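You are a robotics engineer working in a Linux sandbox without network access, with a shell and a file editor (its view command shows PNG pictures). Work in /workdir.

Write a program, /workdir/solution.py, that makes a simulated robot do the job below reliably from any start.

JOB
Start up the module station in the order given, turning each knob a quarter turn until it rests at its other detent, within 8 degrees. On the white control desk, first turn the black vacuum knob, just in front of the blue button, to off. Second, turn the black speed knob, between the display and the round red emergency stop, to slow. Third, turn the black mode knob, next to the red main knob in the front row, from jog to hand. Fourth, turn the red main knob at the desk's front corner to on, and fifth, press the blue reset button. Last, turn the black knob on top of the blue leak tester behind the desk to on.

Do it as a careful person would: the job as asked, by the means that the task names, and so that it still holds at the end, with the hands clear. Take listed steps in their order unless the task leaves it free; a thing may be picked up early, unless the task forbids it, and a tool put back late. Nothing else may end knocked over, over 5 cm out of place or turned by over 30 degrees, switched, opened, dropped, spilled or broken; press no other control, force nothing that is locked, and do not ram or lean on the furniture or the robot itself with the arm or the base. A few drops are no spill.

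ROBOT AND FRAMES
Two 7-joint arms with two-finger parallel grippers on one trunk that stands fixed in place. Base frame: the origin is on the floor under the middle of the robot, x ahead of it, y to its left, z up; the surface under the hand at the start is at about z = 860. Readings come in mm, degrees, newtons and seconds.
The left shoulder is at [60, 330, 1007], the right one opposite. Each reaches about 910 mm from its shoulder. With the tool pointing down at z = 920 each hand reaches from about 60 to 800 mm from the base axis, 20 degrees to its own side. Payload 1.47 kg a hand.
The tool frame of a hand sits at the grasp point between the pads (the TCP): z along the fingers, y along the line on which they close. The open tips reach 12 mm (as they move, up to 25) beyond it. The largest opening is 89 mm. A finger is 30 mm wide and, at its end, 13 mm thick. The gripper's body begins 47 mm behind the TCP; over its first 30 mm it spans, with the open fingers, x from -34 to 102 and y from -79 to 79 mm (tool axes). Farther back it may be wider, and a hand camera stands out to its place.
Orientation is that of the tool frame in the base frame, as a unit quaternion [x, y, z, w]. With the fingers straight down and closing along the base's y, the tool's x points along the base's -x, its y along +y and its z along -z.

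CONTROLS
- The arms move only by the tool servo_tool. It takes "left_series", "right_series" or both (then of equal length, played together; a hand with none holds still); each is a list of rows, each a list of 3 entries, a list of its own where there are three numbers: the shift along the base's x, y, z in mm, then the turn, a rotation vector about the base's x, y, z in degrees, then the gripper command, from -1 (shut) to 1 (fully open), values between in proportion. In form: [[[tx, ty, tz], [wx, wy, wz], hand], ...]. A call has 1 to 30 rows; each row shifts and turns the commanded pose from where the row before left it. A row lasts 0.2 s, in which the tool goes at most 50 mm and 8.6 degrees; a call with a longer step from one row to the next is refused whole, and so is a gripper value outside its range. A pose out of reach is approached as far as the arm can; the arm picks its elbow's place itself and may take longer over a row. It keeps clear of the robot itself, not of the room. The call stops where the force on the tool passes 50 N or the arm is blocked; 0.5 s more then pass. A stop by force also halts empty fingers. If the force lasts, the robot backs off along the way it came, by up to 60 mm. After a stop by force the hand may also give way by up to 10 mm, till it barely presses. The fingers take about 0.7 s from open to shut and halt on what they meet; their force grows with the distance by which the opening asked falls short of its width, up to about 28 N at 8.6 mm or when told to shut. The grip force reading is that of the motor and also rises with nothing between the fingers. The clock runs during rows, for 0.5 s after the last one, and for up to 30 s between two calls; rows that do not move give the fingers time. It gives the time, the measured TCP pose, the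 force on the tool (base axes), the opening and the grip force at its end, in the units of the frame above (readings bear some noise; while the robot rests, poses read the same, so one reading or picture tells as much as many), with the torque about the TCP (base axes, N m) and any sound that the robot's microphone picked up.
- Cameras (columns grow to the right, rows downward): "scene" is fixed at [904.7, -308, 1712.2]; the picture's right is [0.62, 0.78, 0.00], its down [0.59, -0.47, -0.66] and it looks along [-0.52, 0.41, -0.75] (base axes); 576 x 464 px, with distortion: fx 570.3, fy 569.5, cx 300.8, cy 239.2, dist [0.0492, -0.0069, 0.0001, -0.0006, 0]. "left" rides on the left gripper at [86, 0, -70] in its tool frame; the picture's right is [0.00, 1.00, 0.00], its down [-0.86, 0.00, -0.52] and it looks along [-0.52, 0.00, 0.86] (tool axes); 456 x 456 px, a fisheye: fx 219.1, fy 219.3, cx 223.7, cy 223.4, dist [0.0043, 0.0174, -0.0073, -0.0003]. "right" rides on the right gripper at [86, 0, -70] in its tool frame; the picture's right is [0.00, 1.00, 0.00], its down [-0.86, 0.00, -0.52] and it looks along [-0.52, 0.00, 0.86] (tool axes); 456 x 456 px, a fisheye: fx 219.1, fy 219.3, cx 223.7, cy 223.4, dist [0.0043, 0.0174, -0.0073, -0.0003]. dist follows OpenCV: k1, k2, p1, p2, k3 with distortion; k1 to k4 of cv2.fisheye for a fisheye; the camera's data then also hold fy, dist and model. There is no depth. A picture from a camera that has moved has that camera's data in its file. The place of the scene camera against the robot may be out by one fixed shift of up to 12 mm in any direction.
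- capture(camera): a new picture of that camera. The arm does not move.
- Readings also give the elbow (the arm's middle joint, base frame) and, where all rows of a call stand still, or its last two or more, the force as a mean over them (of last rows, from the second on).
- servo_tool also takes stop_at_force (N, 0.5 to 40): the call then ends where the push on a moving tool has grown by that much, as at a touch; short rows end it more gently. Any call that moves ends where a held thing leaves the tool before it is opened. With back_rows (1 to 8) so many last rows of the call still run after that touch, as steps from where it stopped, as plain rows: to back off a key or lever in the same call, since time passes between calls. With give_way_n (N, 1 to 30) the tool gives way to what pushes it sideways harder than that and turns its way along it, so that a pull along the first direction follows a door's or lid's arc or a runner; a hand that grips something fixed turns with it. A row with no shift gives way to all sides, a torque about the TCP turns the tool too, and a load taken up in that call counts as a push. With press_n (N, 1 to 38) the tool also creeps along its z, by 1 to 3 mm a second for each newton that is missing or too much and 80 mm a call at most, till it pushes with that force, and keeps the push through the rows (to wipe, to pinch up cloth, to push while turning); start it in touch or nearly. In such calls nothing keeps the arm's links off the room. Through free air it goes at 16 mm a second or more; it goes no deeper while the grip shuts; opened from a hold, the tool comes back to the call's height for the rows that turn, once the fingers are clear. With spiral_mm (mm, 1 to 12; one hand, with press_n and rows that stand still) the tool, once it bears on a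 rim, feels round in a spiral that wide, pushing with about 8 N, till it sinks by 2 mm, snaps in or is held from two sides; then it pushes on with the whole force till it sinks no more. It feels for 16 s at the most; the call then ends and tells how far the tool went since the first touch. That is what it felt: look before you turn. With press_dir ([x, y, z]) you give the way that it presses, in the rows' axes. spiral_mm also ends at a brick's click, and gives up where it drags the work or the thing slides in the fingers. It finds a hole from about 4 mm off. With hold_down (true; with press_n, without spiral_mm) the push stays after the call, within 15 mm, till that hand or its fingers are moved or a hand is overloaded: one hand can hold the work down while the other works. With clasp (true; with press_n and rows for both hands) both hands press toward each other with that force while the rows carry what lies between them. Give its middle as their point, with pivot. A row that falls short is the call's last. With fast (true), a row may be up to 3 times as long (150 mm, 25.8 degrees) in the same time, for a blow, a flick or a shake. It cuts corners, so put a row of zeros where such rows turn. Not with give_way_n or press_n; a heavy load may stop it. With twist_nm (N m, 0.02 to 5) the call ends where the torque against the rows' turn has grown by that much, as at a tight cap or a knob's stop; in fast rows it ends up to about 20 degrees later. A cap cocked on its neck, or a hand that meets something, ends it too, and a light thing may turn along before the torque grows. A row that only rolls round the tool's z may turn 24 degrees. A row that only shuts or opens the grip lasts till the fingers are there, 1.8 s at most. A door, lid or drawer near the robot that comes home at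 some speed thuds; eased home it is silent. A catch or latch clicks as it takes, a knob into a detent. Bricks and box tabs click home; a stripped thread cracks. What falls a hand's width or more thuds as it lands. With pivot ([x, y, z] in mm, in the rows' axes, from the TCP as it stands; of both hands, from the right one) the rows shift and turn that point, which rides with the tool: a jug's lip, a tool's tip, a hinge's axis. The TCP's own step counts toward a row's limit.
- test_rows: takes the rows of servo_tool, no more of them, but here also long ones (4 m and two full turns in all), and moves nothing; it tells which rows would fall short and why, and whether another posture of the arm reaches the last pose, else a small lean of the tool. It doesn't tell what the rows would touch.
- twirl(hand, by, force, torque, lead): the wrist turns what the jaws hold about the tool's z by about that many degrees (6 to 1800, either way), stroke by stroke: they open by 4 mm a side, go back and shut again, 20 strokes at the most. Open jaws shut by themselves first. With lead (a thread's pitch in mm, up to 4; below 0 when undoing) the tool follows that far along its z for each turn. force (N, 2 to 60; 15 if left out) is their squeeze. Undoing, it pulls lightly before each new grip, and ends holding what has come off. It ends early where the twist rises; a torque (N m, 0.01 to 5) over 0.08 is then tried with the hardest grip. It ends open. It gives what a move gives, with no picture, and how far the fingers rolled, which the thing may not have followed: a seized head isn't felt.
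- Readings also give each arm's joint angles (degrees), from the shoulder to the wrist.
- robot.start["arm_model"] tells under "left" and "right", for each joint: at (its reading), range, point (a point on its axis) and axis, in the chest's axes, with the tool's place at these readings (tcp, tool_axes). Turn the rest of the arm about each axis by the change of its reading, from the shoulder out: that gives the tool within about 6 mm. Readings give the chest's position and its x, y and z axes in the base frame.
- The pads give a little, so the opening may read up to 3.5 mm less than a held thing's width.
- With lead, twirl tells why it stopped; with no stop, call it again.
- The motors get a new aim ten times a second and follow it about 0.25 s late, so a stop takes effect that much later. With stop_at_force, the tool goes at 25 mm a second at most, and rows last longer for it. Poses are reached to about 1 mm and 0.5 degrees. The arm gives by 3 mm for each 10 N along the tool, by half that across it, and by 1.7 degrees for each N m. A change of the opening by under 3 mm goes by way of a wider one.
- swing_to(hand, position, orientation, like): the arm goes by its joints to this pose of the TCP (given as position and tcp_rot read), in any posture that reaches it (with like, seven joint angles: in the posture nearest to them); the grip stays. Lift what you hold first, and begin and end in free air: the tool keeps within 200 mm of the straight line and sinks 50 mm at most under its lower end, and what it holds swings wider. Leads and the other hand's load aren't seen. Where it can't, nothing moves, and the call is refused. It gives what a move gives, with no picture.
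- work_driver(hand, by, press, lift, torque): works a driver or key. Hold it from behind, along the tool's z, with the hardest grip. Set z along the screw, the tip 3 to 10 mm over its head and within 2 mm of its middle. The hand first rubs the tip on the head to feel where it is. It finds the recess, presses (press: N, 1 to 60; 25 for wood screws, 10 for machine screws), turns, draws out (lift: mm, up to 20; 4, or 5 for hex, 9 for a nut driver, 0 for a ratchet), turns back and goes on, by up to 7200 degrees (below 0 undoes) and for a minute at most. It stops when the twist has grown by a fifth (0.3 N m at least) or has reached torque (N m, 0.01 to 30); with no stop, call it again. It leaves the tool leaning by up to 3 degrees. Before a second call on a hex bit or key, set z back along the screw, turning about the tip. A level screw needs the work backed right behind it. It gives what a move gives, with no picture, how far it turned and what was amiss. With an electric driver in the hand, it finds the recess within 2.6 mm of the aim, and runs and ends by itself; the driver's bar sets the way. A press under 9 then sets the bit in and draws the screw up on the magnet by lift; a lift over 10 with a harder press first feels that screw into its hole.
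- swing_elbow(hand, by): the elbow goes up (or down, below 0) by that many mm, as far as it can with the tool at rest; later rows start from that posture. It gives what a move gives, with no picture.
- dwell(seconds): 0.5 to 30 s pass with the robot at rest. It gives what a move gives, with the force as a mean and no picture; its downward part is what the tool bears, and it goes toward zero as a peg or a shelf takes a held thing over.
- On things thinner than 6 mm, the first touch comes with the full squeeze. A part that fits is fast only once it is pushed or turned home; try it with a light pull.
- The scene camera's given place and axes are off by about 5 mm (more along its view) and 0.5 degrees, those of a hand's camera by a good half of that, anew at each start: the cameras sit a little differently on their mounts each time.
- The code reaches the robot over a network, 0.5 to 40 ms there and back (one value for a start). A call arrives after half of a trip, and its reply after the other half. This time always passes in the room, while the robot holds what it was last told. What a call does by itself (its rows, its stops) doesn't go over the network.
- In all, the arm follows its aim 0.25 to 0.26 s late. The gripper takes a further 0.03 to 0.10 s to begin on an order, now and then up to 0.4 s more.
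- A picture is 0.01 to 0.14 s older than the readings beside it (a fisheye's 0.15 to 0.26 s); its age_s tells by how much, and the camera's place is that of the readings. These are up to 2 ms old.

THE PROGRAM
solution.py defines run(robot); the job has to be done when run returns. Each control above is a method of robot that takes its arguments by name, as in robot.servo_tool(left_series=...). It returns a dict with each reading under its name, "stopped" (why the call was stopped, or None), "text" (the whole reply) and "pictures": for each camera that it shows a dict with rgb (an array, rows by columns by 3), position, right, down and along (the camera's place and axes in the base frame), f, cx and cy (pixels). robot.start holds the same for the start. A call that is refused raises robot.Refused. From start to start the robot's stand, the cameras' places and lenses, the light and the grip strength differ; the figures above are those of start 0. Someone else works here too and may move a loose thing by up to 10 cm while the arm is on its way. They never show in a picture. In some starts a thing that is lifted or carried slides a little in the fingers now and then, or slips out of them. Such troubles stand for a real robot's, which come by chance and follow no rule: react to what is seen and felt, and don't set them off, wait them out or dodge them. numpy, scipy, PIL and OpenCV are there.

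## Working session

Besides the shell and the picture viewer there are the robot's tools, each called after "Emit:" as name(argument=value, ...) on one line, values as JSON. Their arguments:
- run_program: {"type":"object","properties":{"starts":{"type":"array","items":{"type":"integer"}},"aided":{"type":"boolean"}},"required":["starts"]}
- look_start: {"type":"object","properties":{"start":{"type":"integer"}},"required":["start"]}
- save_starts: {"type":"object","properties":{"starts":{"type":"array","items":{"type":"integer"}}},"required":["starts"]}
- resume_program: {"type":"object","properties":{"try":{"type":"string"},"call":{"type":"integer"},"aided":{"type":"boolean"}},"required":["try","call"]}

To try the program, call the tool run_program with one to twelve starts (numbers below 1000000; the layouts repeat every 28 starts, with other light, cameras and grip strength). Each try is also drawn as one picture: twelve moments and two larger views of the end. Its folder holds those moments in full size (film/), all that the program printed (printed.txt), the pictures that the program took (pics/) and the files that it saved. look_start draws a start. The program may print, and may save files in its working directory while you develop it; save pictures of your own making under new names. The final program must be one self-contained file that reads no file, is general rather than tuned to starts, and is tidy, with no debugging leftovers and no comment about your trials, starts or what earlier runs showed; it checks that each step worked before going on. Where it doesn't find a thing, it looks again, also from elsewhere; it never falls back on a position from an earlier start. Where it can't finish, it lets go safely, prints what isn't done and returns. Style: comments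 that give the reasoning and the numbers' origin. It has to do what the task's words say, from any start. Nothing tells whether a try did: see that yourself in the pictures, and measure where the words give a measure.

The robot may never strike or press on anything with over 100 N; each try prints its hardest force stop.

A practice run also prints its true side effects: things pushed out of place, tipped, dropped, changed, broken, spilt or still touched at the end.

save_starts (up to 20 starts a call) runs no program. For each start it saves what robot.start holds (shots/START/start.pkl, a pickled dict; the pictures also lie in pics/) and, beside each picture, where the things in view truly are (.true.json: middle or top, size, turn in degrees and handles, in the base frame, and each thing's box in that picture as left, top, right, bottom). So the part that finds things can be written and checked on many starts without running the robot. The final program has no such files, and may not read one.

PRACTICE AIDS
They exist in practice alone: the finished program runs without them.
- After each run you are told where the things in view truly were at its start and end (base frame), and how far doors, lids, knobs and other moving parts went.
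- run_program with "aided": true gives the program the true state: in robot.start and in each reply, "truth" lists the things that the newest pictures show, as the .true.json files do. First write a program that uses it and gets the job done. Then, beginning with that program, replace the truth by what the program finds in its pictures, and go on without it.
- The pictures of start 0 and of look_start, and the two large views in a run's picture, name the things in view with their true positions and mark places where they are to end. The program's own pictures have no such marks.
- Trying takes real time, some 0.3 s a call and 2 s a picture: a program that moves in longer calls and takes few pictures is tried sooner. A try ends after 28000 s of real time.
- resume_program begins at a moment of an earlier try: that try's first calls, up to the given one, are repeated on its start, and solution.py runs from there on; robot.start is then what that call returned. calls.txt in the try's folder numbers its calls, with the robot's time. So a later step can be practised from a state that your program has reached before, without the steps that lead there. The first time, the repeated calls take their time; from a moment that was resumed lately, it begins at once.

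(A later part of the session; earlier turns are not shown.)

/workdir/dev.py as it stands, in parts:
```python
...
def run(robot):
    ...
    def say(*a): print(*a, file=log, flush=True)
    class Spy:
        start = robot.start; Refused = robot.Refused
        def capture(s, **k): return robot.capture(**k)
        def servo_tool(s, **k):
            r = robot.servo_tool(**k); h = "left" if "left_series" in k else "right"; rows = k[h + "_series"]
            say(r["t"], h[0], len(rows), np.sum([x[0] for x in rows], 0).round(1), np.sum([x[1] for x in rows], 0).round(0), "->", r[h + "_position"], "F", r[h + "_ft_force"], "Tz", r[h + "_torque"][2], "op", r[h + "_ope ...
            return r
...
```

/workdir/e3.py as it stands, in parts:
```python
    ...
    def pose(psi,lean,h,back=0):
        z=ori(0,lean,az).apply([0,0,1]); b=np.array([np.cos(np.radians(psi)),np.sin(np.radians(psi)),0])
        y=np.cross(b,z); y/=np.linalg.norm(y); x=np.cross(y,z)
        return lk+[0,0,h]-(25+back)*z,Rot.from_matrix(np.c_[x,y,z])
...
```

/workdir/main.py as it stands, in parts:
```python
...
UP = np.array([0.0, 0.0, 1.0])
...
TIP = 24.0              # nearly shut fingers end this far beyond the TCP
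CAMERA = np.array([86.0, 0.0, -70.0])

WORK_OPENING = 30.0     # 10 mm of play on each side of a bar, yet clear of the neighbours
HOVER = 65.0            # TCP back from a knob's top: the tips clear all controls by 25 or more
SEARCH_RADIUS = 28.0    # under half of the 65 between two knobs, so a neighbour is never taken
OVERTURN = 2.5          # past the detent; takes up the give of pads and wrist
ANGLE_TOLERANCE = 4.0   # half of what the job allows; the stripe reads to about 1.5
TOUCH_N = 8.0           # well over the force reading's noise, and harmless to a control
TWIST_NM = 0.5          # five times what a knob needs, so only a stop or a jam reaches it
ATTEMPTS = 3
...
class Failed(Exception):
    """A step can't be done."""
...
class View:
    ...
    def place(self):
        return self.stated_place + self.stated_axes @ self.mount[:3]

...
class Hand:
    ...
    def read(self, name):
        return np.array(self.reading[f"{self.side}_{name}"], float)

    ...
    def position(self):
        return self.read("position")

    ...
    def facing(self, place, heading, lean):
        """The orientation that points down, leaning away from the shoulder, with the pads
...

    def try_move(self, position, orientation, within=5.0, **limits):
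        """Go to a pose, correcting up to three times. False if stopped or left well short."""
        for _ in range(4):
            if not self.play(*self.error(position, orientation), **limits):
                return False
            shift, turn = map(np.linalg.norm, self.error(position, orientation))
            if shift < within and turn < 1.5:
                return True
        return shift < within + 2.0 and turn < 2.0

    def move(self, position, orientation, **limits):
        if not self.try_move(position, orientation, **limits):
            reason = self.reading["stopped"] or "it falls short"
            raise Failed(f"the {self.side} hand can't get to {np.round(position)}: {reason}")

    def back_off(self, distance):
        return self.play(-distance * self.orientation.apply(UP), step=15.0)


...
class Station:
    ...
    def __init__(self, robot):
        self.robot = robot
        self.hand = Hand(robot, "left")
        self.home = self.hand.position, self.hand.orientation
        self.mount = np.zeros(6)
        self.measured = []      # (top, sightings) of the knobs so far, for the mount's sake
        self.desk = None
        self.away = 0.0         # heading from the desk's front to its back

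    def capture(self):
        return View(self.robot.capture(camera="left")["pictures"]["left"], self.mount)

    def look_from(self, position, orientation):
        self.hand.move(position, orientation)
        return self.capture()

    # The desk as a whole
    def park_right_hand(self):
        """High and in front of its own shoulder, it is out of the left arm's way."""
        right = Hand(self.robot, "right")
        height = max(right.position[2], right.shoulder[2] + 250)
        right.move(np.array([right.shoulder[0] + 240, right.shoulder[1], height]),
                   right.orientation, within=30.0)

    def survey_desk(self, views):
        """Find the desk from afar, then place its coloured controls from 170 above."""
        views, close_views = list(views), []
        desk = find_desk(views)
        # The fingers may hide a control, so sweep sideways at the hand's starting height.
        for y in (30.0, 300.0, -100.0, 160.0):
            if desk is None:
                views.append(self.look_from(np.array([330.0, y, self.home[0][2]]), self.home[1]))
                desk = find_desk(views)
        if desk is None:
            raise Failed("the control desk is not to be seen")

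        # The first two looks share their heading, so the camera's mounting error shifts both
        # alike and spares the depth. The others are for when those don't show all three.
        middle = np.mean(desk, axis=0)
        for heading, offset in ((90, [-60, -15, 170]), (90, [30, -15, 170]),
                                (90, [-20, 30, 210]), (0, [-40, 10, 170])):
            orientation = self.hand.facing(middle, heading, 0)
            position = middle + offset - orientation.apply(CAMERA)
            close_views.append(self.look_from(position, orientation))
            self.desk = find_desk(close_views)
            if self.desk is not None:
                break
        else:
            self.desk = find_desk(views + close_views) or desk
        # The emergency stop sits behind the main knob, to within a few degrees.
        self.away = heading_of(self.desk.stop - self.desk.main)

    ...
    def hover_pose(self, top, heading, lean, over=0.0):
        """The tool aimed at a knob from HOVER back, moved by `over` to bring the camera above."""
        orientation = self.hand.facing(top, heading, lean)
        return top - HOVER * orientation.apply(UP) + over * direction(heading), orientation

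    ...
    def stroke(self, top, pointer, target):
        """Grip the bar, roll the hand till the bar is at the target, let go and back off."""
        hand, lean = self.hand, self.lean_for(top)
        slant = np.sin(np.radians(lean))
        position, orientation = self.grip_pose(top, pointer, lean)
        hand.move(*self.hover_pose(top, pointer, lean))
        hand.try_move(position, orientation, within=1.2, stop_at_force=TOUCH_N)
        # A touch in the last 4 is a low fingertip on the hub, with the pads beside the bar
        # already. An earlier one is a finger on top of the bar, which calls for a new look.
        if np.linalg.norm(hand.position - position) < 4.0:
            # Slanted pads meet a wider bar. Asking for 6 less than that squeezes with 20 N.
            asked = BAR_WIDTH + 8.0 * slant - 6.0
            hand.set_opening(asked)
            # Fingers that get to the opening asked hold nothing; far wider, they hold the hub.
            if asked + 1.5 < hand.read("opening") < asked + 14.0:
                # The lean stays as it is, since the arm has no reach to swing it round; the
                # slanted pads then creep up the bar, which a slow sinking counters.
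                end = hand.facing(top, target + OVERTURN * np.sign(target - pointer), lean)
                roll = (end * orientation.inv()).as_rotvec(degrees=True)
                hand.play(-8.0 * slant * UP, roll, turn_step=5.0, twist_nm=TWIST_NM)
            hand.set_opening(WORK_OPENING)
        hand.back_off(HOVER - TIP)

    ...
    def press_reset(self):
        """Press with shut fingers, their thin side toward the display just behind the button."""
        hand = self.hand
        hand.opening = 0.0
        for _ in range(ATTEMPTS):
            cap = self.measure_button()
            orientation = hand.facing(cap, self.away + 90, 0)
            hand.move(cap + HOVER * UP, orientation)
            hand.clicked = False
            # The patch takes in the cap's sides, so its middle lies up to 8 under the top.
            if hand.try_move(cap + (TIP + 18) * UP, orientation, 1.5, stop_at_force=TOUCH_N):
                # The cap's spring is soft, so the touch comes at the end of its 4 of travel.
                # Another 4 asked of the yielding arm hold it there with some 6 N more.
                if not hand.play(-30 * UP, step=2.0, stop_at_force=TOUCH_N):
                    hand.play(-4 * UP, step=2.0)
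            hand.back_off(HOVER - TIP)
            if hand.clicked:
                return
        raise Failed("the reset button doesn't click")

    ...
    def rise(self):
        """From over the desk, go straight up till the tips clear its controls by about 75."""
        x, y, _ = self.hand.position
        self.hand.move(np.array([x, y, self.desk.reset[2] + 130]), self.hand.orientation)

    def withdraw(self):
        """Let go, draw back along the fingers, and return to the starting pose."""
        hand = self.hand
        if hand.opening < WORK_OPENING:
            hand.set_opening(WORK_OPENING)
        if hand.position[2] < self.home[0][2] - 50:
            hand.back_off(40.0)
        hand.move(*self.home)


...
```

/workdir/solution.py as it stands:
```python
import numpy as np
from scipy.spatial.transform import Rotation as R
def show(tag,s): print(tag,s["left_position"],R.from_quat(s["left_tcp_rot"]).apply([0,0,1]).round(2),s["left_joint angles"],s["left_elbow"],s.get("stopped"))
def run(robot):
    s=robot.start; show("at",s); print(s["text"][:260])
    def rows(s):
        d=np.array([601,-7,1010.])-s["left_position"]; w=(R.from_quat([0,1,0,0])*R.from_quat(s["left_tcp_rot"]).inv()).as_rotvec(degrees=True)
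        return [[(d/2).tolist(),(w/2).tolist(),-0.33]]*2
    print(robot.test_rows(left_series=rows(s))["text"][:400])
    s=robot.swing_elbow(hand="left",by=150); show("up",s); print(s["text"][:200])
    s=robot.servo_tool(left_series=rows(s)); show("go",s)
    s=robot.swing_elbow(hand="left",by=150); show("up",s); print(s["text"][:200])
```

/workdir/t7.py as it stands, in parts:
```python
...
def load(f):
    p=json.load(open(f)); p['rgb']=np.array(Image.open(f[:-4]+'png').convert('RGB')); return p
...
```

```bash
cd /workdir && cat > kin.py <<'E'
import pickle,numpy as np
from scipy.spatial.transform import Rotation as R
from scipy.optimize import least_squares
st=pickle.load(open('shots/0/start.pkl','rb')); M=st['arm_model']['left']
P=np.array(M['point']);A=np.array(M['axis']);Q0=np.array(M['at']);RG=np.array(M['range']);C=np.array(st['chest position'])
def fk(q):
    Rm=np.eye(3);t=np.zeros(3);el=None
    for i in range(7):
        if i==3: el=Rm@P[3]+t+C
        r=R.from_rotvec(A[i]*(q[i]-Q0[i]),degrees=True).as_matrix()
        t=t+Rm@(P[i]-r@P[i]);Rm=Rm@r
    return Rm@np.array(M['tcp'])+t+C,R.from_matrix(Rm@np.array(M['tool_axes']).T),el
def ik(p,o,q,fix=None):
    def f(x):
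        a,b,_=fk(x); r=list(a-p)+list((b*o.inv()).as_rotvec(degrees=True)*3)
        return np.r_[r,(x-q)*1e-3,[] if fix is None else [(x[fix[0]]-fix[1])*3]]
    s=least_squares(f,q); return s.x,np.linalg.norm(s.fun[:6])
if __name__=='__main__':
    print(A.round(2).tolist(),P.round().tolist())
    q=np.array([174.9,-59.7,-94.2,59.8,-61.3,100.6,-120.4]); print(fk(q)[0],fk(q)[2])
    o=R.from_quat([0,1,0,0]); p=np.array([601,-7,1010.])
    for sg in (1,-1):
        x=q.copy()
        for q3 in np.arange(-94,-94+sg*135,sg*22):
            x,e=ik(p,o,x,(2,q3)); print(x.round().tolist(),fk(x)[2].round(),round(e,1))
E
python kin.py; python - <<'E'
import pickle,glob,numpy as np
print(sorted((pickle.load(open(f,'rb'))['left_joint angles'][0],int(f.split('/')[1])) for f in glob.glob('/workdir/shots/*/start.pkl'))[-12:])
print([(s,pickle.load(open(f'/workdir/shots/{s}/start.pkl','rb'))['left_joint angles'][0]) for s in (56,0,3)])
E
```

```text
[[0.0, 0.0, -1.0], [0.7, 0.71, 0.0], [0.24, -0.24, -0.94], [0.67, 0.74, -0.02], [-0.68, 0.6, -0.42], [0.66, 0.75, 0.0], [0.0, 0.0, 1.0]] [[60.0, 330.0, 0.0], [60.0, 330.0, 0.0], [-11.0, 400.0, 276.0], [26.0, 367.0, 293.0], [235.0, 182.0, 506.0], [235.0, 182.0, 506.0], [292.0, 132.0, 409.0]]
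[ 599.93757325   -2.59549396 1010.33541419] [ 318.64453019  300.56037247 1151.41272222]
[178.0, -61.0, -94.0, 56.0, -63.0, 103.0, -124.0] [ 319.  288. 1147.] 0.0
[179.0, -73.0, -72.0, 55.0, -85.0, 114.0, -121.0] [ 335.  283. 1110.] 0.0
[185.0, -83.0, -50.0, 56.0, -109.0, 126.0, -123.0] [ 342.  263. 1074.] 0.0
[195.0, -92.0, -28.0, 58.0, -136.0, 137.0, -129.0] [ 338.  230. 1044.] 0.0
[208.0, -96.0, -6.0, 60.0, -170.0, 144.0, -143.0] [ 320.  186. 1027.] 0.0
[222.0, -95.0, 16.0, 60.0, -206.0, 141.0, -160.0] [ 289.  142. 1032.] 0.0
[234.0, -88.0, 38.0, 57.0, -237.0, 133.0, -171.0] [ 259.  114. 1057.] 0.0
[178.0, -61.0, -94.0, 56.0, -63.0, 103.0, -124.0] [ 319.  288. 1147.] 0.0
[181.0, -49.0, -116.0, 58.0, -43.0, 93.0, -129.0] [ 297.  280. 1180.] 0.0
[189.0, -41.0, -138.0, 60.0, -26.0, 88.0, -136.0] [ 275.  261. 1201.] 0.0
[200.0, -37.0, -160.0, 60.0, -12.0, 85.0, -142.0] [ 255.  239. 1212.] 0.0
[213.0, -35.0, -182.0, 61.0, 1.0, 84.0, -149.0] [ 239.  215. 1215.] 0.0
[226.0, -37.0, -204.0, 60.0, 14.0, 85.0, -155.0] [ 226.  190. 1211.] 0.0
[237.0, -42.0, -226.0, 59.0, 29.0, 88.0, -161.0] [ 215.  163. 1199.] 0.0Traceback (most recent call last):
  File "<stdin>", line 2, in <module>
  File "<stdin>", line 2, in <genexpr>
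ValueError: invalid literal for int() with base 10: 'workdir'
```

Emit:
save_starts(starts=[560003,224,227,48020,904512])

```text
shots/560003: start.pkl, pics/000_scene.true.json, pics/000_right.true.json, pics/000_left.true.json
shots/224: start.pkl, pics/000_scene.true.json, pics/000_right.true.json, pics/000_left.true.json
shots/227: start.pkl, pics/000_scene.true.json, pics/000_right.true.json, pics/000_left.true.json
shots/48020: start.pkl, pics/000_scene.true.json, pics/000_right.true.json, pics/000_left.true.json
shots/904512: start.pkl, pics/000_scene.true.json, pics/000_right.true.json, pics/000_left.true.json
```

```bash
cd /workdir && cp main.py main_v3.py && python - <<'E'
from kin import *
import glob
print(sorted((pickle.load(open(f,'rb'))['left_joint angles'][0],int(f.split('/')[1])) for f in glob.glob('shots/*/start.pkl'))[-8:])
for r,h in ((420,220),(450,200)):
    p=np.array([60+r*np.cos(np.radians(30)),330-r*.5,1007+h]); print(p.round(),ik(p,R.from_quat([0,1,0,0]),np.array([30,10,0,60,0,110,-150.]),(2,0))[0].round())
s=open('main.py').read()
def rep(a,b,n=1):
    global s
    assert s.count(a)==n,(s.count(a),a)
    s=s.replace(a,b)
a=s.index('    def move(self, position, orientation, **limits):'); b=s.index('    def back_off(')
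s=s[:a]+'''    def swing(self, position, orientation, like):
        """Go by the joints into the posture nearest to `like`. False if stopped."""
        self.reading = self.robot.swing_to(hand=self.side, position=position.tolist(),
                                           orientation=orientation.as_quat().tolist(), like=like)
        return not self.reading["stopped"]

'''+s[b:]
rep('''        self.hand.move(position, orientation)
        return self.capture()
''','''        self.go(position, orientation)
        return self.capture()
''')
rep('''        right.move(np.array([right.shoulder[0] + 240, right.shoulder[1], height]),
                   right.orientation, within=30.0)
''','''        position = np.array([right.shoulder[0] + 240, right.shoulder[1], height])
        if not right.try_move(position, right.orientation, within=30.0):
            raise Failed("the right hand can't get out of the way")
''')
rep("        hand.move(*self.hover_pose(top, pointer, lean))","        self.go(*self.hover_pose(top, pointer, lean))")
rep("            hand.move(cap + HOVER * UP, orientation)","            self.go(cap + HOVER * UP, orientation)")
rep("        self.hand.move(np.array([x, y, self.desk.reset[2] + 130])","        self.go(np.array([x, y, self.desk.reset[2] + 130])")
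rep('''        """Let go, draw back along the fingers, and return to the starting pose."""''','''        """Let go, draw back along the fingers, and return to the resting place."""''')
rep('''        if hand.position[2] < self.home[0][2] - 50:
            hand.back_off(40.0)
        hand.move(*self.home)
''','''        if hand.position[2] < self.rest[2] - 50:
            hand.back_off(40.0)
        self.go(self.rest, FINGERS_DOWN)
''')
rep("        self.home = self.hand.position, self.hand.orientation\n","        self.rest = self.hand.shoulder + REST\n")
rep('''so sweep sideways at the hand's starting height.''','''so sweep sideways at the resting height.''')
rep("np.array([330.0, y, self.home[0][2]]), self.home[1])","np.array([330.0, y, self.rest[2]]), FINGERS_DOWN)")
rep('''            raise Failed("the control desk is not to be seen")
''','''            raise Failed("the control desk is not to be seen")
        self.unwind()
''')
rep('''    def capture(self):
''','''    def unwind(self):
        """Bring the arm to its plain posture. Rows can't do that: with the upper arm twisted,
        they reach forward by winding the first joint round, up to its limit. A swing strays
        from its line, so it is made at the resting place."""
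        hand = self.hand
        hand.try_move(self.rest, FINGERS_DOWN)
        high_up = np.linalg.norm(hand.position - self.rest) < 50
        if not (high_up and hand.swing(self.rest, FINGERS_DOWN, PLAIN_POSTURE)):
            raise Failed("the left arm can't get into its working posture")

    def go(self, position, orientation):
        """Move through free air. If the arm falls short, unwind it and try once more."""
        arrived = self.hand.try_move(position, orientation)
        if not arrived and not self.hand.reading["stopped"]:
            self.unwind()
            arrived = self.hand.try_move(position, orientation)
        if not arrived:
            reason = self.hand.reading["stopped"] or "it falls short"
            raise Failed(f"the left hand can't get to {np.round(position)}: {reason}")

    def capture(self):
''')
rep('''CAMERA = np.array([86.0, 0.0, -70.0])
''','''CAMERA = np.array([86.0, 0.0, -70.0])
FINGERS_DOWN = Rotation.from_quat([0.0, 1.0, 0.0, 0.0])

# The left hand's resting place from its shoulder: 450 out, 30 degrees to the right, and some
# 350 over the bench. The joint angles are the arm model's for that pose with the elbow up and
# neither upper arm nor forearm twisted, which leaves every joint room on both sides.
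REST = np.array([390.0, -225.0, 200.0])
PLAIN_POSTURE = [30.0, 6.0, 0.0, 69.0, 0.0, 105.0, -150.0]
''')
rep('''                # slanted pads then creep up the bar, which a slow sinking counters.
                end = hand.facing(top, target + OVERTURN * np.sign(target - pointer), lean)
''','''                # slanted pads then creep up the bar, which a slow sinking counters, and give
                # about twice as much.
                beyond = OVERTURN * (1 + 2 * slant) * np.sign(target - pointer)
                end = hand.facing(top, target + beyond, lean)
''')
s=s.replace('try_move','move')
open('main.py','w').write(s)
d=open('dev.py').read()
d=d.replace('''r.get("heard", "")''','''"Q", r[h + "_joint angles"], r.get("heard", "")''').replace('''        def capture(s, **k)''','''        def swing_to(s, **k):
            r = robot.swing_to(**k); say("   # swing", r["t"], r["left_position"], r["left_joint angles"], r["stopped"]); return r
        def capture(s, **k)''')
open('dev.py','w').write(d)
E
grep -n "home\|\.move(" main.py | cut -c1-120
```

```text
[(79.2, 17), (81.1, 5), (83.7, 16), (83.8, 105), (84.4, 23), (90.6, 102), (96.7, 560003), (100.2, 103)]
[ 424.  120. 1227.] [  30.   -3.   -0.   76.   -0.  106. -150.]
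[ 450.  105. 1207.] [  30.    1.   -0.   75.   -0.  103. -150.]
408:        hand.move(self.rest, FINGERS_DOWN)
415:        arrived = self.hand.move(position, orientation)
418:            arrived = self.hand.move(position, orientation)
437:        if not right.move(position, right.orientation, within=30.0):
547:        hand.move(position, orientation, within=1.2, stop_at_force=TOUCH_N)
653:            if hand.move(cap + (TIP + 18) * UP, orientation, 1.5, stop_at_force=TOUCH_N):
```

```bash
cd /workdir && sed -i 's/^PLAIN_POSTURE = .*/PLAIN_POSTURE = [30.0, 1.0, 0.0, 75.0, 0.0, 103.0, -150.0]/' main.py && awk 'length>100' main.py; cat main.py dev.py > solution.py; python -c "import solution"; cat > rep2.py <<'E'
import sys,re,ast,numpy as np,glob
for d in sorted(glob.glob(sys.argv[1])):
    L=open(d+'/log.txt').read().splitlines(); i=[k for k,l in enumerate(L) if '# swing' in l]
    Q=np.array([ast.literal_eval(re.search(r' Q (\[.*?\])',l).group(1)) for l in L[i[0]:] if ' Q [' in l])
    print(d[-12:],len(i),L[i[0]][10:95],'\n   min',Q.min(0).round().tolist(),'max',Q.max(0).round().tolist())
E
```

```text
(no output)
```

Emit:
run_program(starts=[560003,103,102,904512])

```text
start 560003: the program ran to its end; ended at 146 s after 99 calls; force stops 0; side effects: none; picture: runs/014_start560003/film.png
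truly, at the start (base frame, mm): vacuum switch middle [465.0, 46.0, 927.0], turned to 90.0 degrees (shut 0.0, open 90.0); speed switch middle [600.0, -6.0, 927.0], turned to 90.0 degrees (shut 0.0, open 90.0); mode switch middle [465.0, -19.0, 927.0], turned to 0.0 degrees (shut 0.0, open 90.0); main switch middle [465.0, -84.0, 927.0], turned to 0.0 degrees (shut 0.0, open 90.0); reset button middle [547.0, 50.0, 923.0], slid to -0.0 (shut 0.0, open 4.0); leak tester switch middle [780.0, 10.0, 1022.0], turned to 0.0 degrees (shut 0.0, open 90.0); jog front button middle [465.0, 267.0, 923.0], slid to -0.0 (shut 0.0, open 4.0); lower button middle [465.0, 160.0, 923.0], slid to -0.0 (shut 0.0, open 4.0); jog right button middle [498.0, 214.0, 923.0], slid to -0.0 (shut 0.0, open 4.0); swing across button middle [465.0, 105.0, 923.0], slid to -0.0 (shut 0.0, open 4.0); jog left button middle [498.0, 320.0, 923.0], slid to -0.0 (shut 0.0, open 4.0); jog back button middle [535.0, 267.0, 923.0], slid to -0.0 (shut 0.0, open 4.0); raise button middle [535.0, 160.0, 923.0], slid to -0.0 (shut 0.0, open 4.0); swing square button middle [535.0, 105.0, 923.0], slid to -0.0 (shut 0.0, open 4.0); terminal cover middle [570.0, 457.0, 989.0], turned -90.0 degrees; battery pack middle [682.0, -210.0, 1124.0], turned -90.0 degrees
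truly, at the end (base frame, mm): vacuum switch middle [465.0, 46.0, 927.0], turned to -0.0 degrees (shut 0.0, open 90.0); speed switch middle [600.0, -6.0, 927.0], turned to -0.0 degrees (shut 0.0, open 90.0); mode switch middle [465.0, -19.0, 927.0], turned to 90.0 degrees (shut 0.0, open 90.0); main switch middle [465.0, -84.0, 927.0], turned to 90.0 degrees (shut 0.0, open 90.0); reset button middle [547.0, 50.0, 923.0], slid to -0.0 (shut 0.0, open 4.0); leak tester switch middle [780.0, 10.0, 1022.0], turned to 90.0 degrees (shut 0.0, open 90.0); swing across button middle [465.0, 105.0, 923.0], slid to -0.0 (shut 0.0, open 4.0); lower button middle [465.0, 160.0, 923.0], slid to -0.0 (shut 0.0, open 4.0); swing square button middle [535.0, 105.0, 923.0], slid to -0.0 (shut 0.0, open 4.0); raise button middle [535.0, 160.0, 923.0], slid to -0.0 (shut 0.0, open 4.0); jog right button middle [498.0, 214.0, 923.0], slid to -0.0 (shut 0.0, open 4.0); jog front button middle [465.0, 267.0, 923.0], slid to -0.0 (shut 0.0, open 4.0); jog back button middle [535.0, 267.0, 923.0], slid to -0.0 (shut 0.0, open 4.0); emergency stop button middle [588.0, -79.0, 944.0], slid to 0.0 (shut 0.0, open 8.0); jog left button middle [498.0, 320.0, 923.0], slid to -0.0 (shut 0.0, open 4.0); vent button middle [770.0, 90.0, 1018.0], slid to -0.0 (shut 0.0, open 4.0)
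truly, parts that move: vacuum switch turns from 0 (shut) to 90 (open) degrees: 90 at the start, -0 to 90 on the way, -0 at the end; speed switch turns from 0 (shut) to 90 (open) degrees: 90 at the start, -0 to 90 on the way, -0 at the end; mode switch turns from 0 (shut) to 90 (open) degrees: 0 at the start, 0 to 90 on the way, 90 at the end; main switch turns from 0 (shut) to 90 (open) degrees: 0 at the start, 0 to 90 on the way, 90 at the end; reset button slides from 0 (shut) to 4 (open) mm: -0 at the start, -0 to 4 on the way, -0 at the end; leak tester switch turns from 0 (shut) to 90 (open) degrees: 0 at the start, 0 to 90 on the way, 90 at the end; jog front button slides from 0 (shut) to 4 (open) mm: -0 at the start, -0 to -0 on the way, -0 at the end; lower button slides from 0 (shut) to 4 (open) mm: -0 at the start, -0 to -0 on the way, -0 at the end
Done: vacuum knob to off
Done: speed knob to slow
Done: mode knob to hand
Done: main knob to on
Done: press reset
Done: leak tester to on

start 103: the program ran to its end; ended at 151 s after 103 calls; force stops 0; side effects: none; picture: runs/014_start103/film.png
truly, at the start (base frame, mm): vacuum switch middle [465.0, 96.0, 927.0], turned to 90.0 degrees (shut 0.0, open 90.0); speed switch middle [600.0, 44.0, 927.0], turned to 90.0 degrees (shut 0.0, open 90.0); mode switch middle [465.0, 31.0, 927.0], turned to 0.0 degrees (shut 0.0, open 90.0); main switch middle [465.0, -34.0, 927.0], turned to 0.0 degrees (shut 0.0, open 90.0); reset button middle [547.0, 100.0, 923.0], slid to -0.0 (shut 0.0, open 4.0); leak tester switch middle [780.0, 60.0, 1022.0], turned to 0.0 degrees (shut 0.0, open 90.0); lower button middle [465.0, 210.0, 923.0], slid to -0.0 (shut 0.0, open 4.0); swing across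 button middle [465.0, 155.0, 923.0], slid to -0.0 (shut 0.0, open 4.0); jog front button middle [465.0, 317.0, 923.0], slid to -0.0 (shut 0.0, open 4.0); jog right button middle [498.0, 264.0, 923.0], slid to -0.0 (shut 0.0, open 4.0); battery pack middle [682.0, -160.0, 1124.0], turned -90.0 degrees; teal pack release button middle [680.0, -183.0, 1125.0], turned to -0.0 degrees (shut 0.0, open 8.0); raise button middle [535.0, 210.0, 923.0], slid to -0.0 (shut 0.0, open 4.0); swing square button middle [535.0, 155.0, 923.0], slid to -0.0 (shut 0.0, open 4.0); emergency stop button middle [588.0, -29.0, 944.0], slid to 0.0 (shut 0.0, open 8.0); jog back button middle [535.0, 317.0, 923.0], slid to -0.0 (shut 0.0, open 4.0)
truly, at the end (base frame, mm): vacuum switch middle [465.0, 96.0, 927.0], turned to -0.0 degrees (shut 0.0, open 90.0); speed switch middle [600.0, 44.0, 927.0], turned to -0.0 degrees (shut 0.0, open 90.0); mode switch middle [465.0, 31.0, 927.0], turned to 90.0 degrees (shut 0.0, open 90.0); main switch middle [465.0, -34.0, 927.0], turned to 90.0 degrees (shut 0.0, open 90.0); reset button middle [547.0, 100.0, 923.0], slid to -0.0 (shut 0.0, open 4.0); leak tester switch middle [780.0, 60.0, 1022.0], turned to 90.0 degrees (shut 0.0, open 90.0); swing across button middle [465.0, 155.0, 923.0], slid to -0.0 (shut 0.0, open 4.0); swing square button middle [535.0, 155.0, 923.0], slid to -0.0 (shut 0.0, open 4.0); lower button middle [465.0, 210.0, 923.0], slid to -0.0 (shut 0.0, open 4.0); raise button middle [535.0, 210.0, 923.0], slid to -0.0 (shut 0.0, open 4.0); emergency stop button middle [588.0, -29.0, 944.0], slid to 0.0 (shut 0.0, open 8.0); jog right button middle [498.0, 264.0, 923.0], slid to -0.0 (shut 0.0, open 4.0); jog front button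 middle [465.0, 317.0, 923.0], slid to -0.0 (shut 0.0, open 4.0); battery pack middle [682.0, -160.0, 1124.0], turned -90.0 degrees; jog back button middle [535.0, 317.0, 923.0], slid to -0.0 (shut 0.0, open 4.0); vent button middle [770.0, 140.0, 1018.0], slid to -0.0 (shut 0.0, open 4.0)
truly, parts that move: vacuum switch turns from 0 (shut) to 90 (open) degrees: 90 at the start, -0 to 90 on the way, -0 at the end; speed switch turns from 0 (shut) to 90 (open) degrees: 90 at the start, -0 to 90 on the way, -0 at the end; mode switch turns from 0 (shut) to 90 (open) degrees: 0 at the start, 0 to 90 on the way, 90 at the end; main switch turns from 0 (shut) to 90 (open) degrees: 0 at the start, 0 to 90 on the way, 90 at the end; reset button slides from 0 (shut) to 4 (open) mm: -0 at the start, -0 to 4 on the way, -0 at the end; leak tester switch turns from 0 (shut) to 90 (open) degrees: 0 at the start, 0 to 90 on the way, 90 at the end; lower button slides from 0 (shut) to 4 (open) mm: -0 at the start, -0 to -0 on the way, -0 at the end; swing across button slides from 0 (shut) to 4 (open) mm: -0 at the start, -0 to -0 on the way, -0 at the end
Done: vacuum knob to off
Done: speed knob to slow
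Done: mode knob to hand
Done: main knob to on
Done: press reset
Done: leak tester to on

start 102: the program ran to its end; ended at 151 s after 101 calls; force stops 0; side effects: none; picture: runs/014_start102/film.png
truly, at the start (base frame, mm): vacuum switch middle [465.0, 146.0, 927.0], turned to 90.0 degrees (shut 0.0, open 90.0); speed switch middle [600.0, 94.0, 927.0], turned to 90.0 degrees (shut 0.0, open 90.0); mode switch middle [465.0, 81.0, 927.0], turned to 0.0 degrees (shut 0.0, open 90.0); main switch middle [465.0, 16.0, 927.0], turned to 0.0 degrees (shut 0.0, open 90.0); reset button middle [547.0, 150.0, 923.0], slid to -0.0 (shut 0.0, open 4.0); leak tester switch middle [780.0, 110.0, 1022.0], turned to 0.0 degrees (shut 0.0, open 90.0); swing across button middle [465.0, 205.0, 923.0], slid to -0.0 (shut 0.0, open 4.0); knurled nut middle [510.0, -175.0, 901.0], turned -90.0 degrees; lower button middle [465.0, 260.0, 923.0], slid to -0.0 (shut 0.0, open 4.0); emergency stop button middle [588.0, 21.0, 944.0], slid to 0.0 (shut 0.0, open 8.0); battery pack middle [682.0, -110.0, 1124.0], turned -90.0 degrees; jog right button middle [498.0, 314.0, 923.0], slid to -0.0 (shut 0.0, open 4.0); swing square button middle [535.0, 205.0, 923.0], slid to -0.0 (shut 0.0, open 4.0); raise button middle [535.0, 260.0, 923.0], slid to -0.0 (shut 0.0, open 4.0); jog front button middle [465.0, 367.0, 923.0], slid to -0.0 (shut 0.0, open 4.0); cordless nutrunner middle [680.0, -110.0, 986.0], turned -90.0 degrees
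truly, at the end (base frame, mm): vacuum switch middle [465.0, 146.0, 927.0], turned to -0.0 degrees (shut 0.0, open 90.0); speed switch middle [600.0, 94.0, 927.0], turned to -0.0 degrees (shut 0.0, open 90.0); mode switch middle [465.0, 81.0, 927.0], turned to 90.0 degrees (shut 0.0, open 90.0); main switch middle [465.0, 16.0, 927.0], turned to 90.0 degrees (shut 0.0, open 90.0); reset button middle [547.0, 150.0, 923.0], slid to -0.0 (shut 0.0, open 4.0); leak tester switch middle [780.0, 110.0, 1022.0], turned to 90.0 degrees (shut 0.0, open 90.0); swing across button middle [465.0, 205.0, 923.0], slid to -0.0 (shut 0.0, open 4.0); emergency stop button middle [588.0, 21.0, 944.0], slid to 0.0 (shut 0.0, open 8.0); swing square button middle [535.0, 205.0, 923.0], slid to -0.0 (shut 0.0, open 4.0); lower button middle [465.0, 260.0, 923.0], slid to -0.0 (shut 0.0, open 4.0); battery pack middle [682.0, -110.0, 1124.0], turned -90.0 degrees; raise button middle [535.0, 260.0, 923.0], slid to -0.0 (shut 0.0, open 4.0); teal pack release button middle [680.0, -133.0, 1125.0], turned to -0.0 degrees (shut 0.0, open 8.0); jog right button middle [498.0, 314.0, 923.0], slid to -0.0 (shut 0.0, open 4.0); cordless nutrunner middle [680.0, -110.0, 986.0], turned -90.0 degrees; vent button middle [770.0, 190.0, 1018.0], slid to -0.0 (shut 0.0, open 4.0)
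truly, parts that move: vacuum switch turns from 0 (shut) to 90 (open) degrees: 90 at the start, -0 to 90 on the way, -0 at the end; speed switch turns from 0 (shut) to 90 (open) degrees: 90 at the start, -0 to 90 on the way, -0 at the end; mode switch turns from 0 (shut) to 90 (open) degrees: 0 at the start, 0 to 90 on the way, 90 at the end; main switch turns from 0 (shut) to 90 (open) degrees: 0 at the start, 0 to 90 on the way, 90 at the end; reset button slides from 0 (shut) to 4 (open) mm: -0 at the start, -0 to 4 on the way, -0 at the end; leak tester switch turns from 0 (shut) to 90 (open) degrees: 0 at the start, 0 to 90 on the way, 90 at the end; swing across button slides from 0 (shut) to 4 (open) mm: -0 at the start, -0 to -0 on the way, -0 at the end; lower button slides from 0 (shut) to 4 (open) mm: -0 at the start, -0 to -0 on the way, -0 at the end
Done: vacuum knob to off
Done: speed knob to slow
Done: mode knob to hand
Done: main knob to on
Done: press reset
Done: leak tester to on

start 904512: the program ran to its end; ended at 145 s after 95 calls; force stops 0; side effects: none; picture: runs/014_start904512/film.png
truly, at the start (base frame, mm): vacuum switch middle [465.0, 46.0, 927.0], turned to 90.0 degrees (shut 0.0, open 90.0); speed switch middle [600.0, -6.0, 927.0], turned to 90.0 degrees (shut 0.0, open 90.0); mode switch middle [465.0, -19.0, 927.0], turned to 0.0 degrees (shut 0.0, open 90.0); main switch middle [465.0, -84.0, 927.0], turned to 0.0 degrees (shut 0.0, open 90.0); reset button middle [547.0, 50.0, 923.0], slid to -0.0 (shut 0.0, open 4.0); leak tester switch middle [780.0, 10.0, 1022.0], turned to 0.0 degrees (shut 0.0, open 90.0); lower button middle [465.0, 160.0, 923.0], slid to -0.0 (shut 0.0, open 4.0);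 swing across button middle [465.0, 105.0, 923.0], slid to -0.0 (shut 0.0, open 4.0); battery pack middle [682.0, -210.0, 1124.0], turned -90.0 degrees; jog right button middle [498.0, 214.0, 923.0], slid to -0.0 (shut 0.0, open 4.0); teal pack release button middle [680.0, -233.0, 1125.0], turned to -0.0 degrees (shut 0.0, open 8.0); jog front button middle [465.0, 267.0, 923.0], slid to -0.0 (shut 0.0, open 4.0); raise button middle [535.0, 160.0, 923.0], slid to -0.0 (shut 0.0, open 4.0); swing square button middle [535.0, 105.0, 923.0], slid to -0.0 (shut 0.0, open 4.0); emergency stop button middle [588.0, -79.0, 944.0], slid to 0.0 (shut 0.0, open 8.0); jog back button middle [535.0, 267.0, 923.0], slid to -0.0 (shut 0.0, open 4.0)
truly, at the end (base frame, mm): vacuum switch middle [465.0, 46.0, 927.0], turned to -0.0 degrees (shut 0.0, open 90.0); speed switch middle [600.0, -6.0, 927.0], turned to -0.0 degrees (shut 0.0, open 90.0); mode switch middle [465.0, -19.0, 927.0], turned to 90.0 degrees (shut 0.0, open 90.0); main switch middle [465.0, -84.0, 927.0], turned to 90.0 degrees (shut 0.0, open 90.0); reset button middle [547.0, 50.0, 923.0], slid to -0.0 (shut 0.0, open 4.0); leak tester switch middle [780.0, 10.0, 1022.0], turned to 90.0 degrees (shut 0.0, open 90.0); swing across button middle [465.0, 105.0, 923.0], slid to -0.0 (shut 0.0, open 4.0); lower button middle [465.0, 160.0, 923.0], slid to -0.0 (shut 0.0, open 4.0); swing square button middle [535.0, 105.0, 923.0], slid to -0.0 (shut 0.0, open 4.0); raise button middle [535.0, 160.0, 923.0], slid to -0.0 (shut 0.0, open 4.0); jog right button middle [498.0, 214.0, 923.0], slid to -0.0 (shut 0.0, open 4.0); jog front button middle [465.0, 267.0, 923.0], slid to -0.0 (shut 0.0, open 4.0); jog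 back button middle [535.0, 267.0, 923.0], slid to -0.0 (shut 0.0, open 4.0); emergency stop button middle [588.0, -79.0, 944.0], slid to 0.0 (shut 0.0, open 8.0); jog left button middle [498.0, 320.0, 923.0], slid to -0.0 (shut 0.0, open 4.0); vent button middle [770.0, 90.0, 1018.0], slid to -0.0 (shut 0.0, open 4.0)
truly, parts that move: vacuum switch turns from 0 (shut) to 90 (open) degrees: 90 at the start, -0 to 90 on the way, -0 at the end; speed switch turns from 0 (shut) to 90 (open) degrees: 90 at the start, -0 to 90 on the way, -0 at the end; mode switch turns from 0 (shut) to 90 (open) degrees: 0 at the start, 0 to 90 on the way, 90 at the end; main switch turns from 0 (shut) to 90 (open) degrees: 0 at the start, 0 to 90 on the way, 90 at the end; reset button slides from 0 (shut) to 4 (open) mm: -0 at the start, -0 to 4 on the way, -0 at the end; leak tester switch turns from 0 (shut) to 90 (open) degrees: 0 at the start, 0 to 90 on the way, 90 at the end; lower button slides from 0 (shut) to 4 (open) mm: -0 at the start, -0 to -0 on the way, -0 at the end; swing across button slides from 0 (shut) to 4 (open) mm: -0 at the start, -0 to -0 on the way, -0 at the end
Done: vacuum knob to off
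Done: speed knob to slow
Done: mode knob to hand
Done: main knob to on
Done: press reset
Done: leak tester to on
```

```bash
cd /workdir && python rep2.py 'runs/013_*'; python rep.py 'runs/013_*' | grep reads
```

```text
(no output)
```

```bash
cd /workdir && ls && ls runs | tail -20 && python rep2.py 'runs/014_*'; python rep.py 'runs/014_*'
```

```text
dev.py
e1.py
e2.py
e3.py
faults.py
geo.py
kin.py
lib.py
lib2.py
m1.py
m2.py
m3.py
main.py
main_v3.py
mont.py
obs.pkl
p1.py
p2.py
pics
rep.py
rep2.py
runs
shots
solution.py
start0
t1.py
t2.py
t3.py
t4.py
t5.py
t6.py
t7.py
tab.py
v
009_start3
010_start106
010_start56
011_start1003
011_start133337
011_start15433
011_start224
011_start227
011_start2518
011_start341
011_start478
011_start48020
011_start560003
011_start7791
011_start904512
012_start560003
014_start102
014_start103
014_start560003
014_start904512
014_start102 1  7.5 [450.2, 104.7, 1207.1] [59.6, 1.8, -30.7, 74.9, 1.2, 103.6, -150.7] None 
   min [11.0, -40.0, -45.0, 45.0, -15.0, 42.0, -163.0] max [72.0, 42.0, 16.0, 150.0, 16.0, 104.0, 18.0]
014_start103 1  7.8 [449.8, 105.1, 1206.7] [40.6, 1.4, -10.9, 75.2, 0.3, 103.5, -150.2] None 
   min [-1.0, -31.0, -17.0, 51.0, -22.0, 42.0, -153.0] max [47.0, 44.0, 31.0, 146.0, 5.0, 103.0, 14.0]
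_start560003 1  7.3 [449.7, 104.9, 1207.1] [47.7, 1.1, -18.1, 75.5, 0.4, 103.2, -150.3] None 
   min [22.0, -25.0, -29.0, 48.0, -10.0, 42.0, -157.0] max [67.0, 46.0, 8.0, 141.0, 15.0, 104.0, 23.0]
_start904512 1  5.5 [449.8, 105.3, 1206.2] [60.7, 1.4, -31.5, 75.5, 0.7, 103.3, -150.6] None 
   min [21.0, -27.0, -37.0, 52.0, -14.0, 42.0, -157.0] max [71.0, 44.0, 8.0, 142.0, 16.0, 104.0, 24.0]
102 dy 100 knobs ['0.4/+0.9/-0.6', '0.2/+0.8/+0.1', '0.1/+0.6/-0.4', '0.4/+0.6/+0.5', '0.6/-0.5/+0.2'] btn [[0.5, 0.9, -8.1]] 
    reads 20 none 0 strokes 5 clicks 6 verify [90.3, 89.4, 0.3, 0.6, 0.3] Fmax 13.0 Tz 0.45 q4 45.2 150.5 q7 -163.1 finds 11
103 dy 50 knobs ['0.2/+0.8/+0.2', '0.4/+0.7/+0.1', '0.9/+0.7/-0.2', '0.2/-0.3/+0.4', '1.3/-3.3/+0.4'] btn [[0.0, -0.1, -6.8]] 
    reads 20 none 0 strokes 5 clicks 6 verify [90.0, 90.1, 0.1, 0.2, -0.9] Fmax 15.1 Tz 0.55 q4 50.8 146.3 q7 -153.0 finds 11
560003 dy 0 knobs ['0.7/-0.6/+0.3', '0.6/+0.0/-0.1', '0.6/-0.4/-0.4', '0.5/+0.9/+0.1', '1.9/-2.4/+0.0'] btn [[0.1, -0.8, -3.7]] 
    reads 20 none 0 strokes 5 clicks 6 verify [90.0, 90.0, -0.5, -0.9, -1.3] Fmax 10.8 Tz 0.47 q4 47.6 140.8 q7 -157.2 finds 11
904512 dy 0 knobs ['0.8/+0.3/+0.0', '0.9/+1.3/-0.1', '0.5/+0.0/+0.1', '0.2/+0.2/+0.1', '0.6/+0.9/-0.9'] btn [[0.2, -0.4, -2.3]] 
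    reads 20 none 0 strokes 5 clicks 6 verify [90.0, 90.1, -0.2, 0.0, -0.9] Fmax 11.1 Tz 0.49 q4 52.0 141.7 q7 -157.4 finds 11
```

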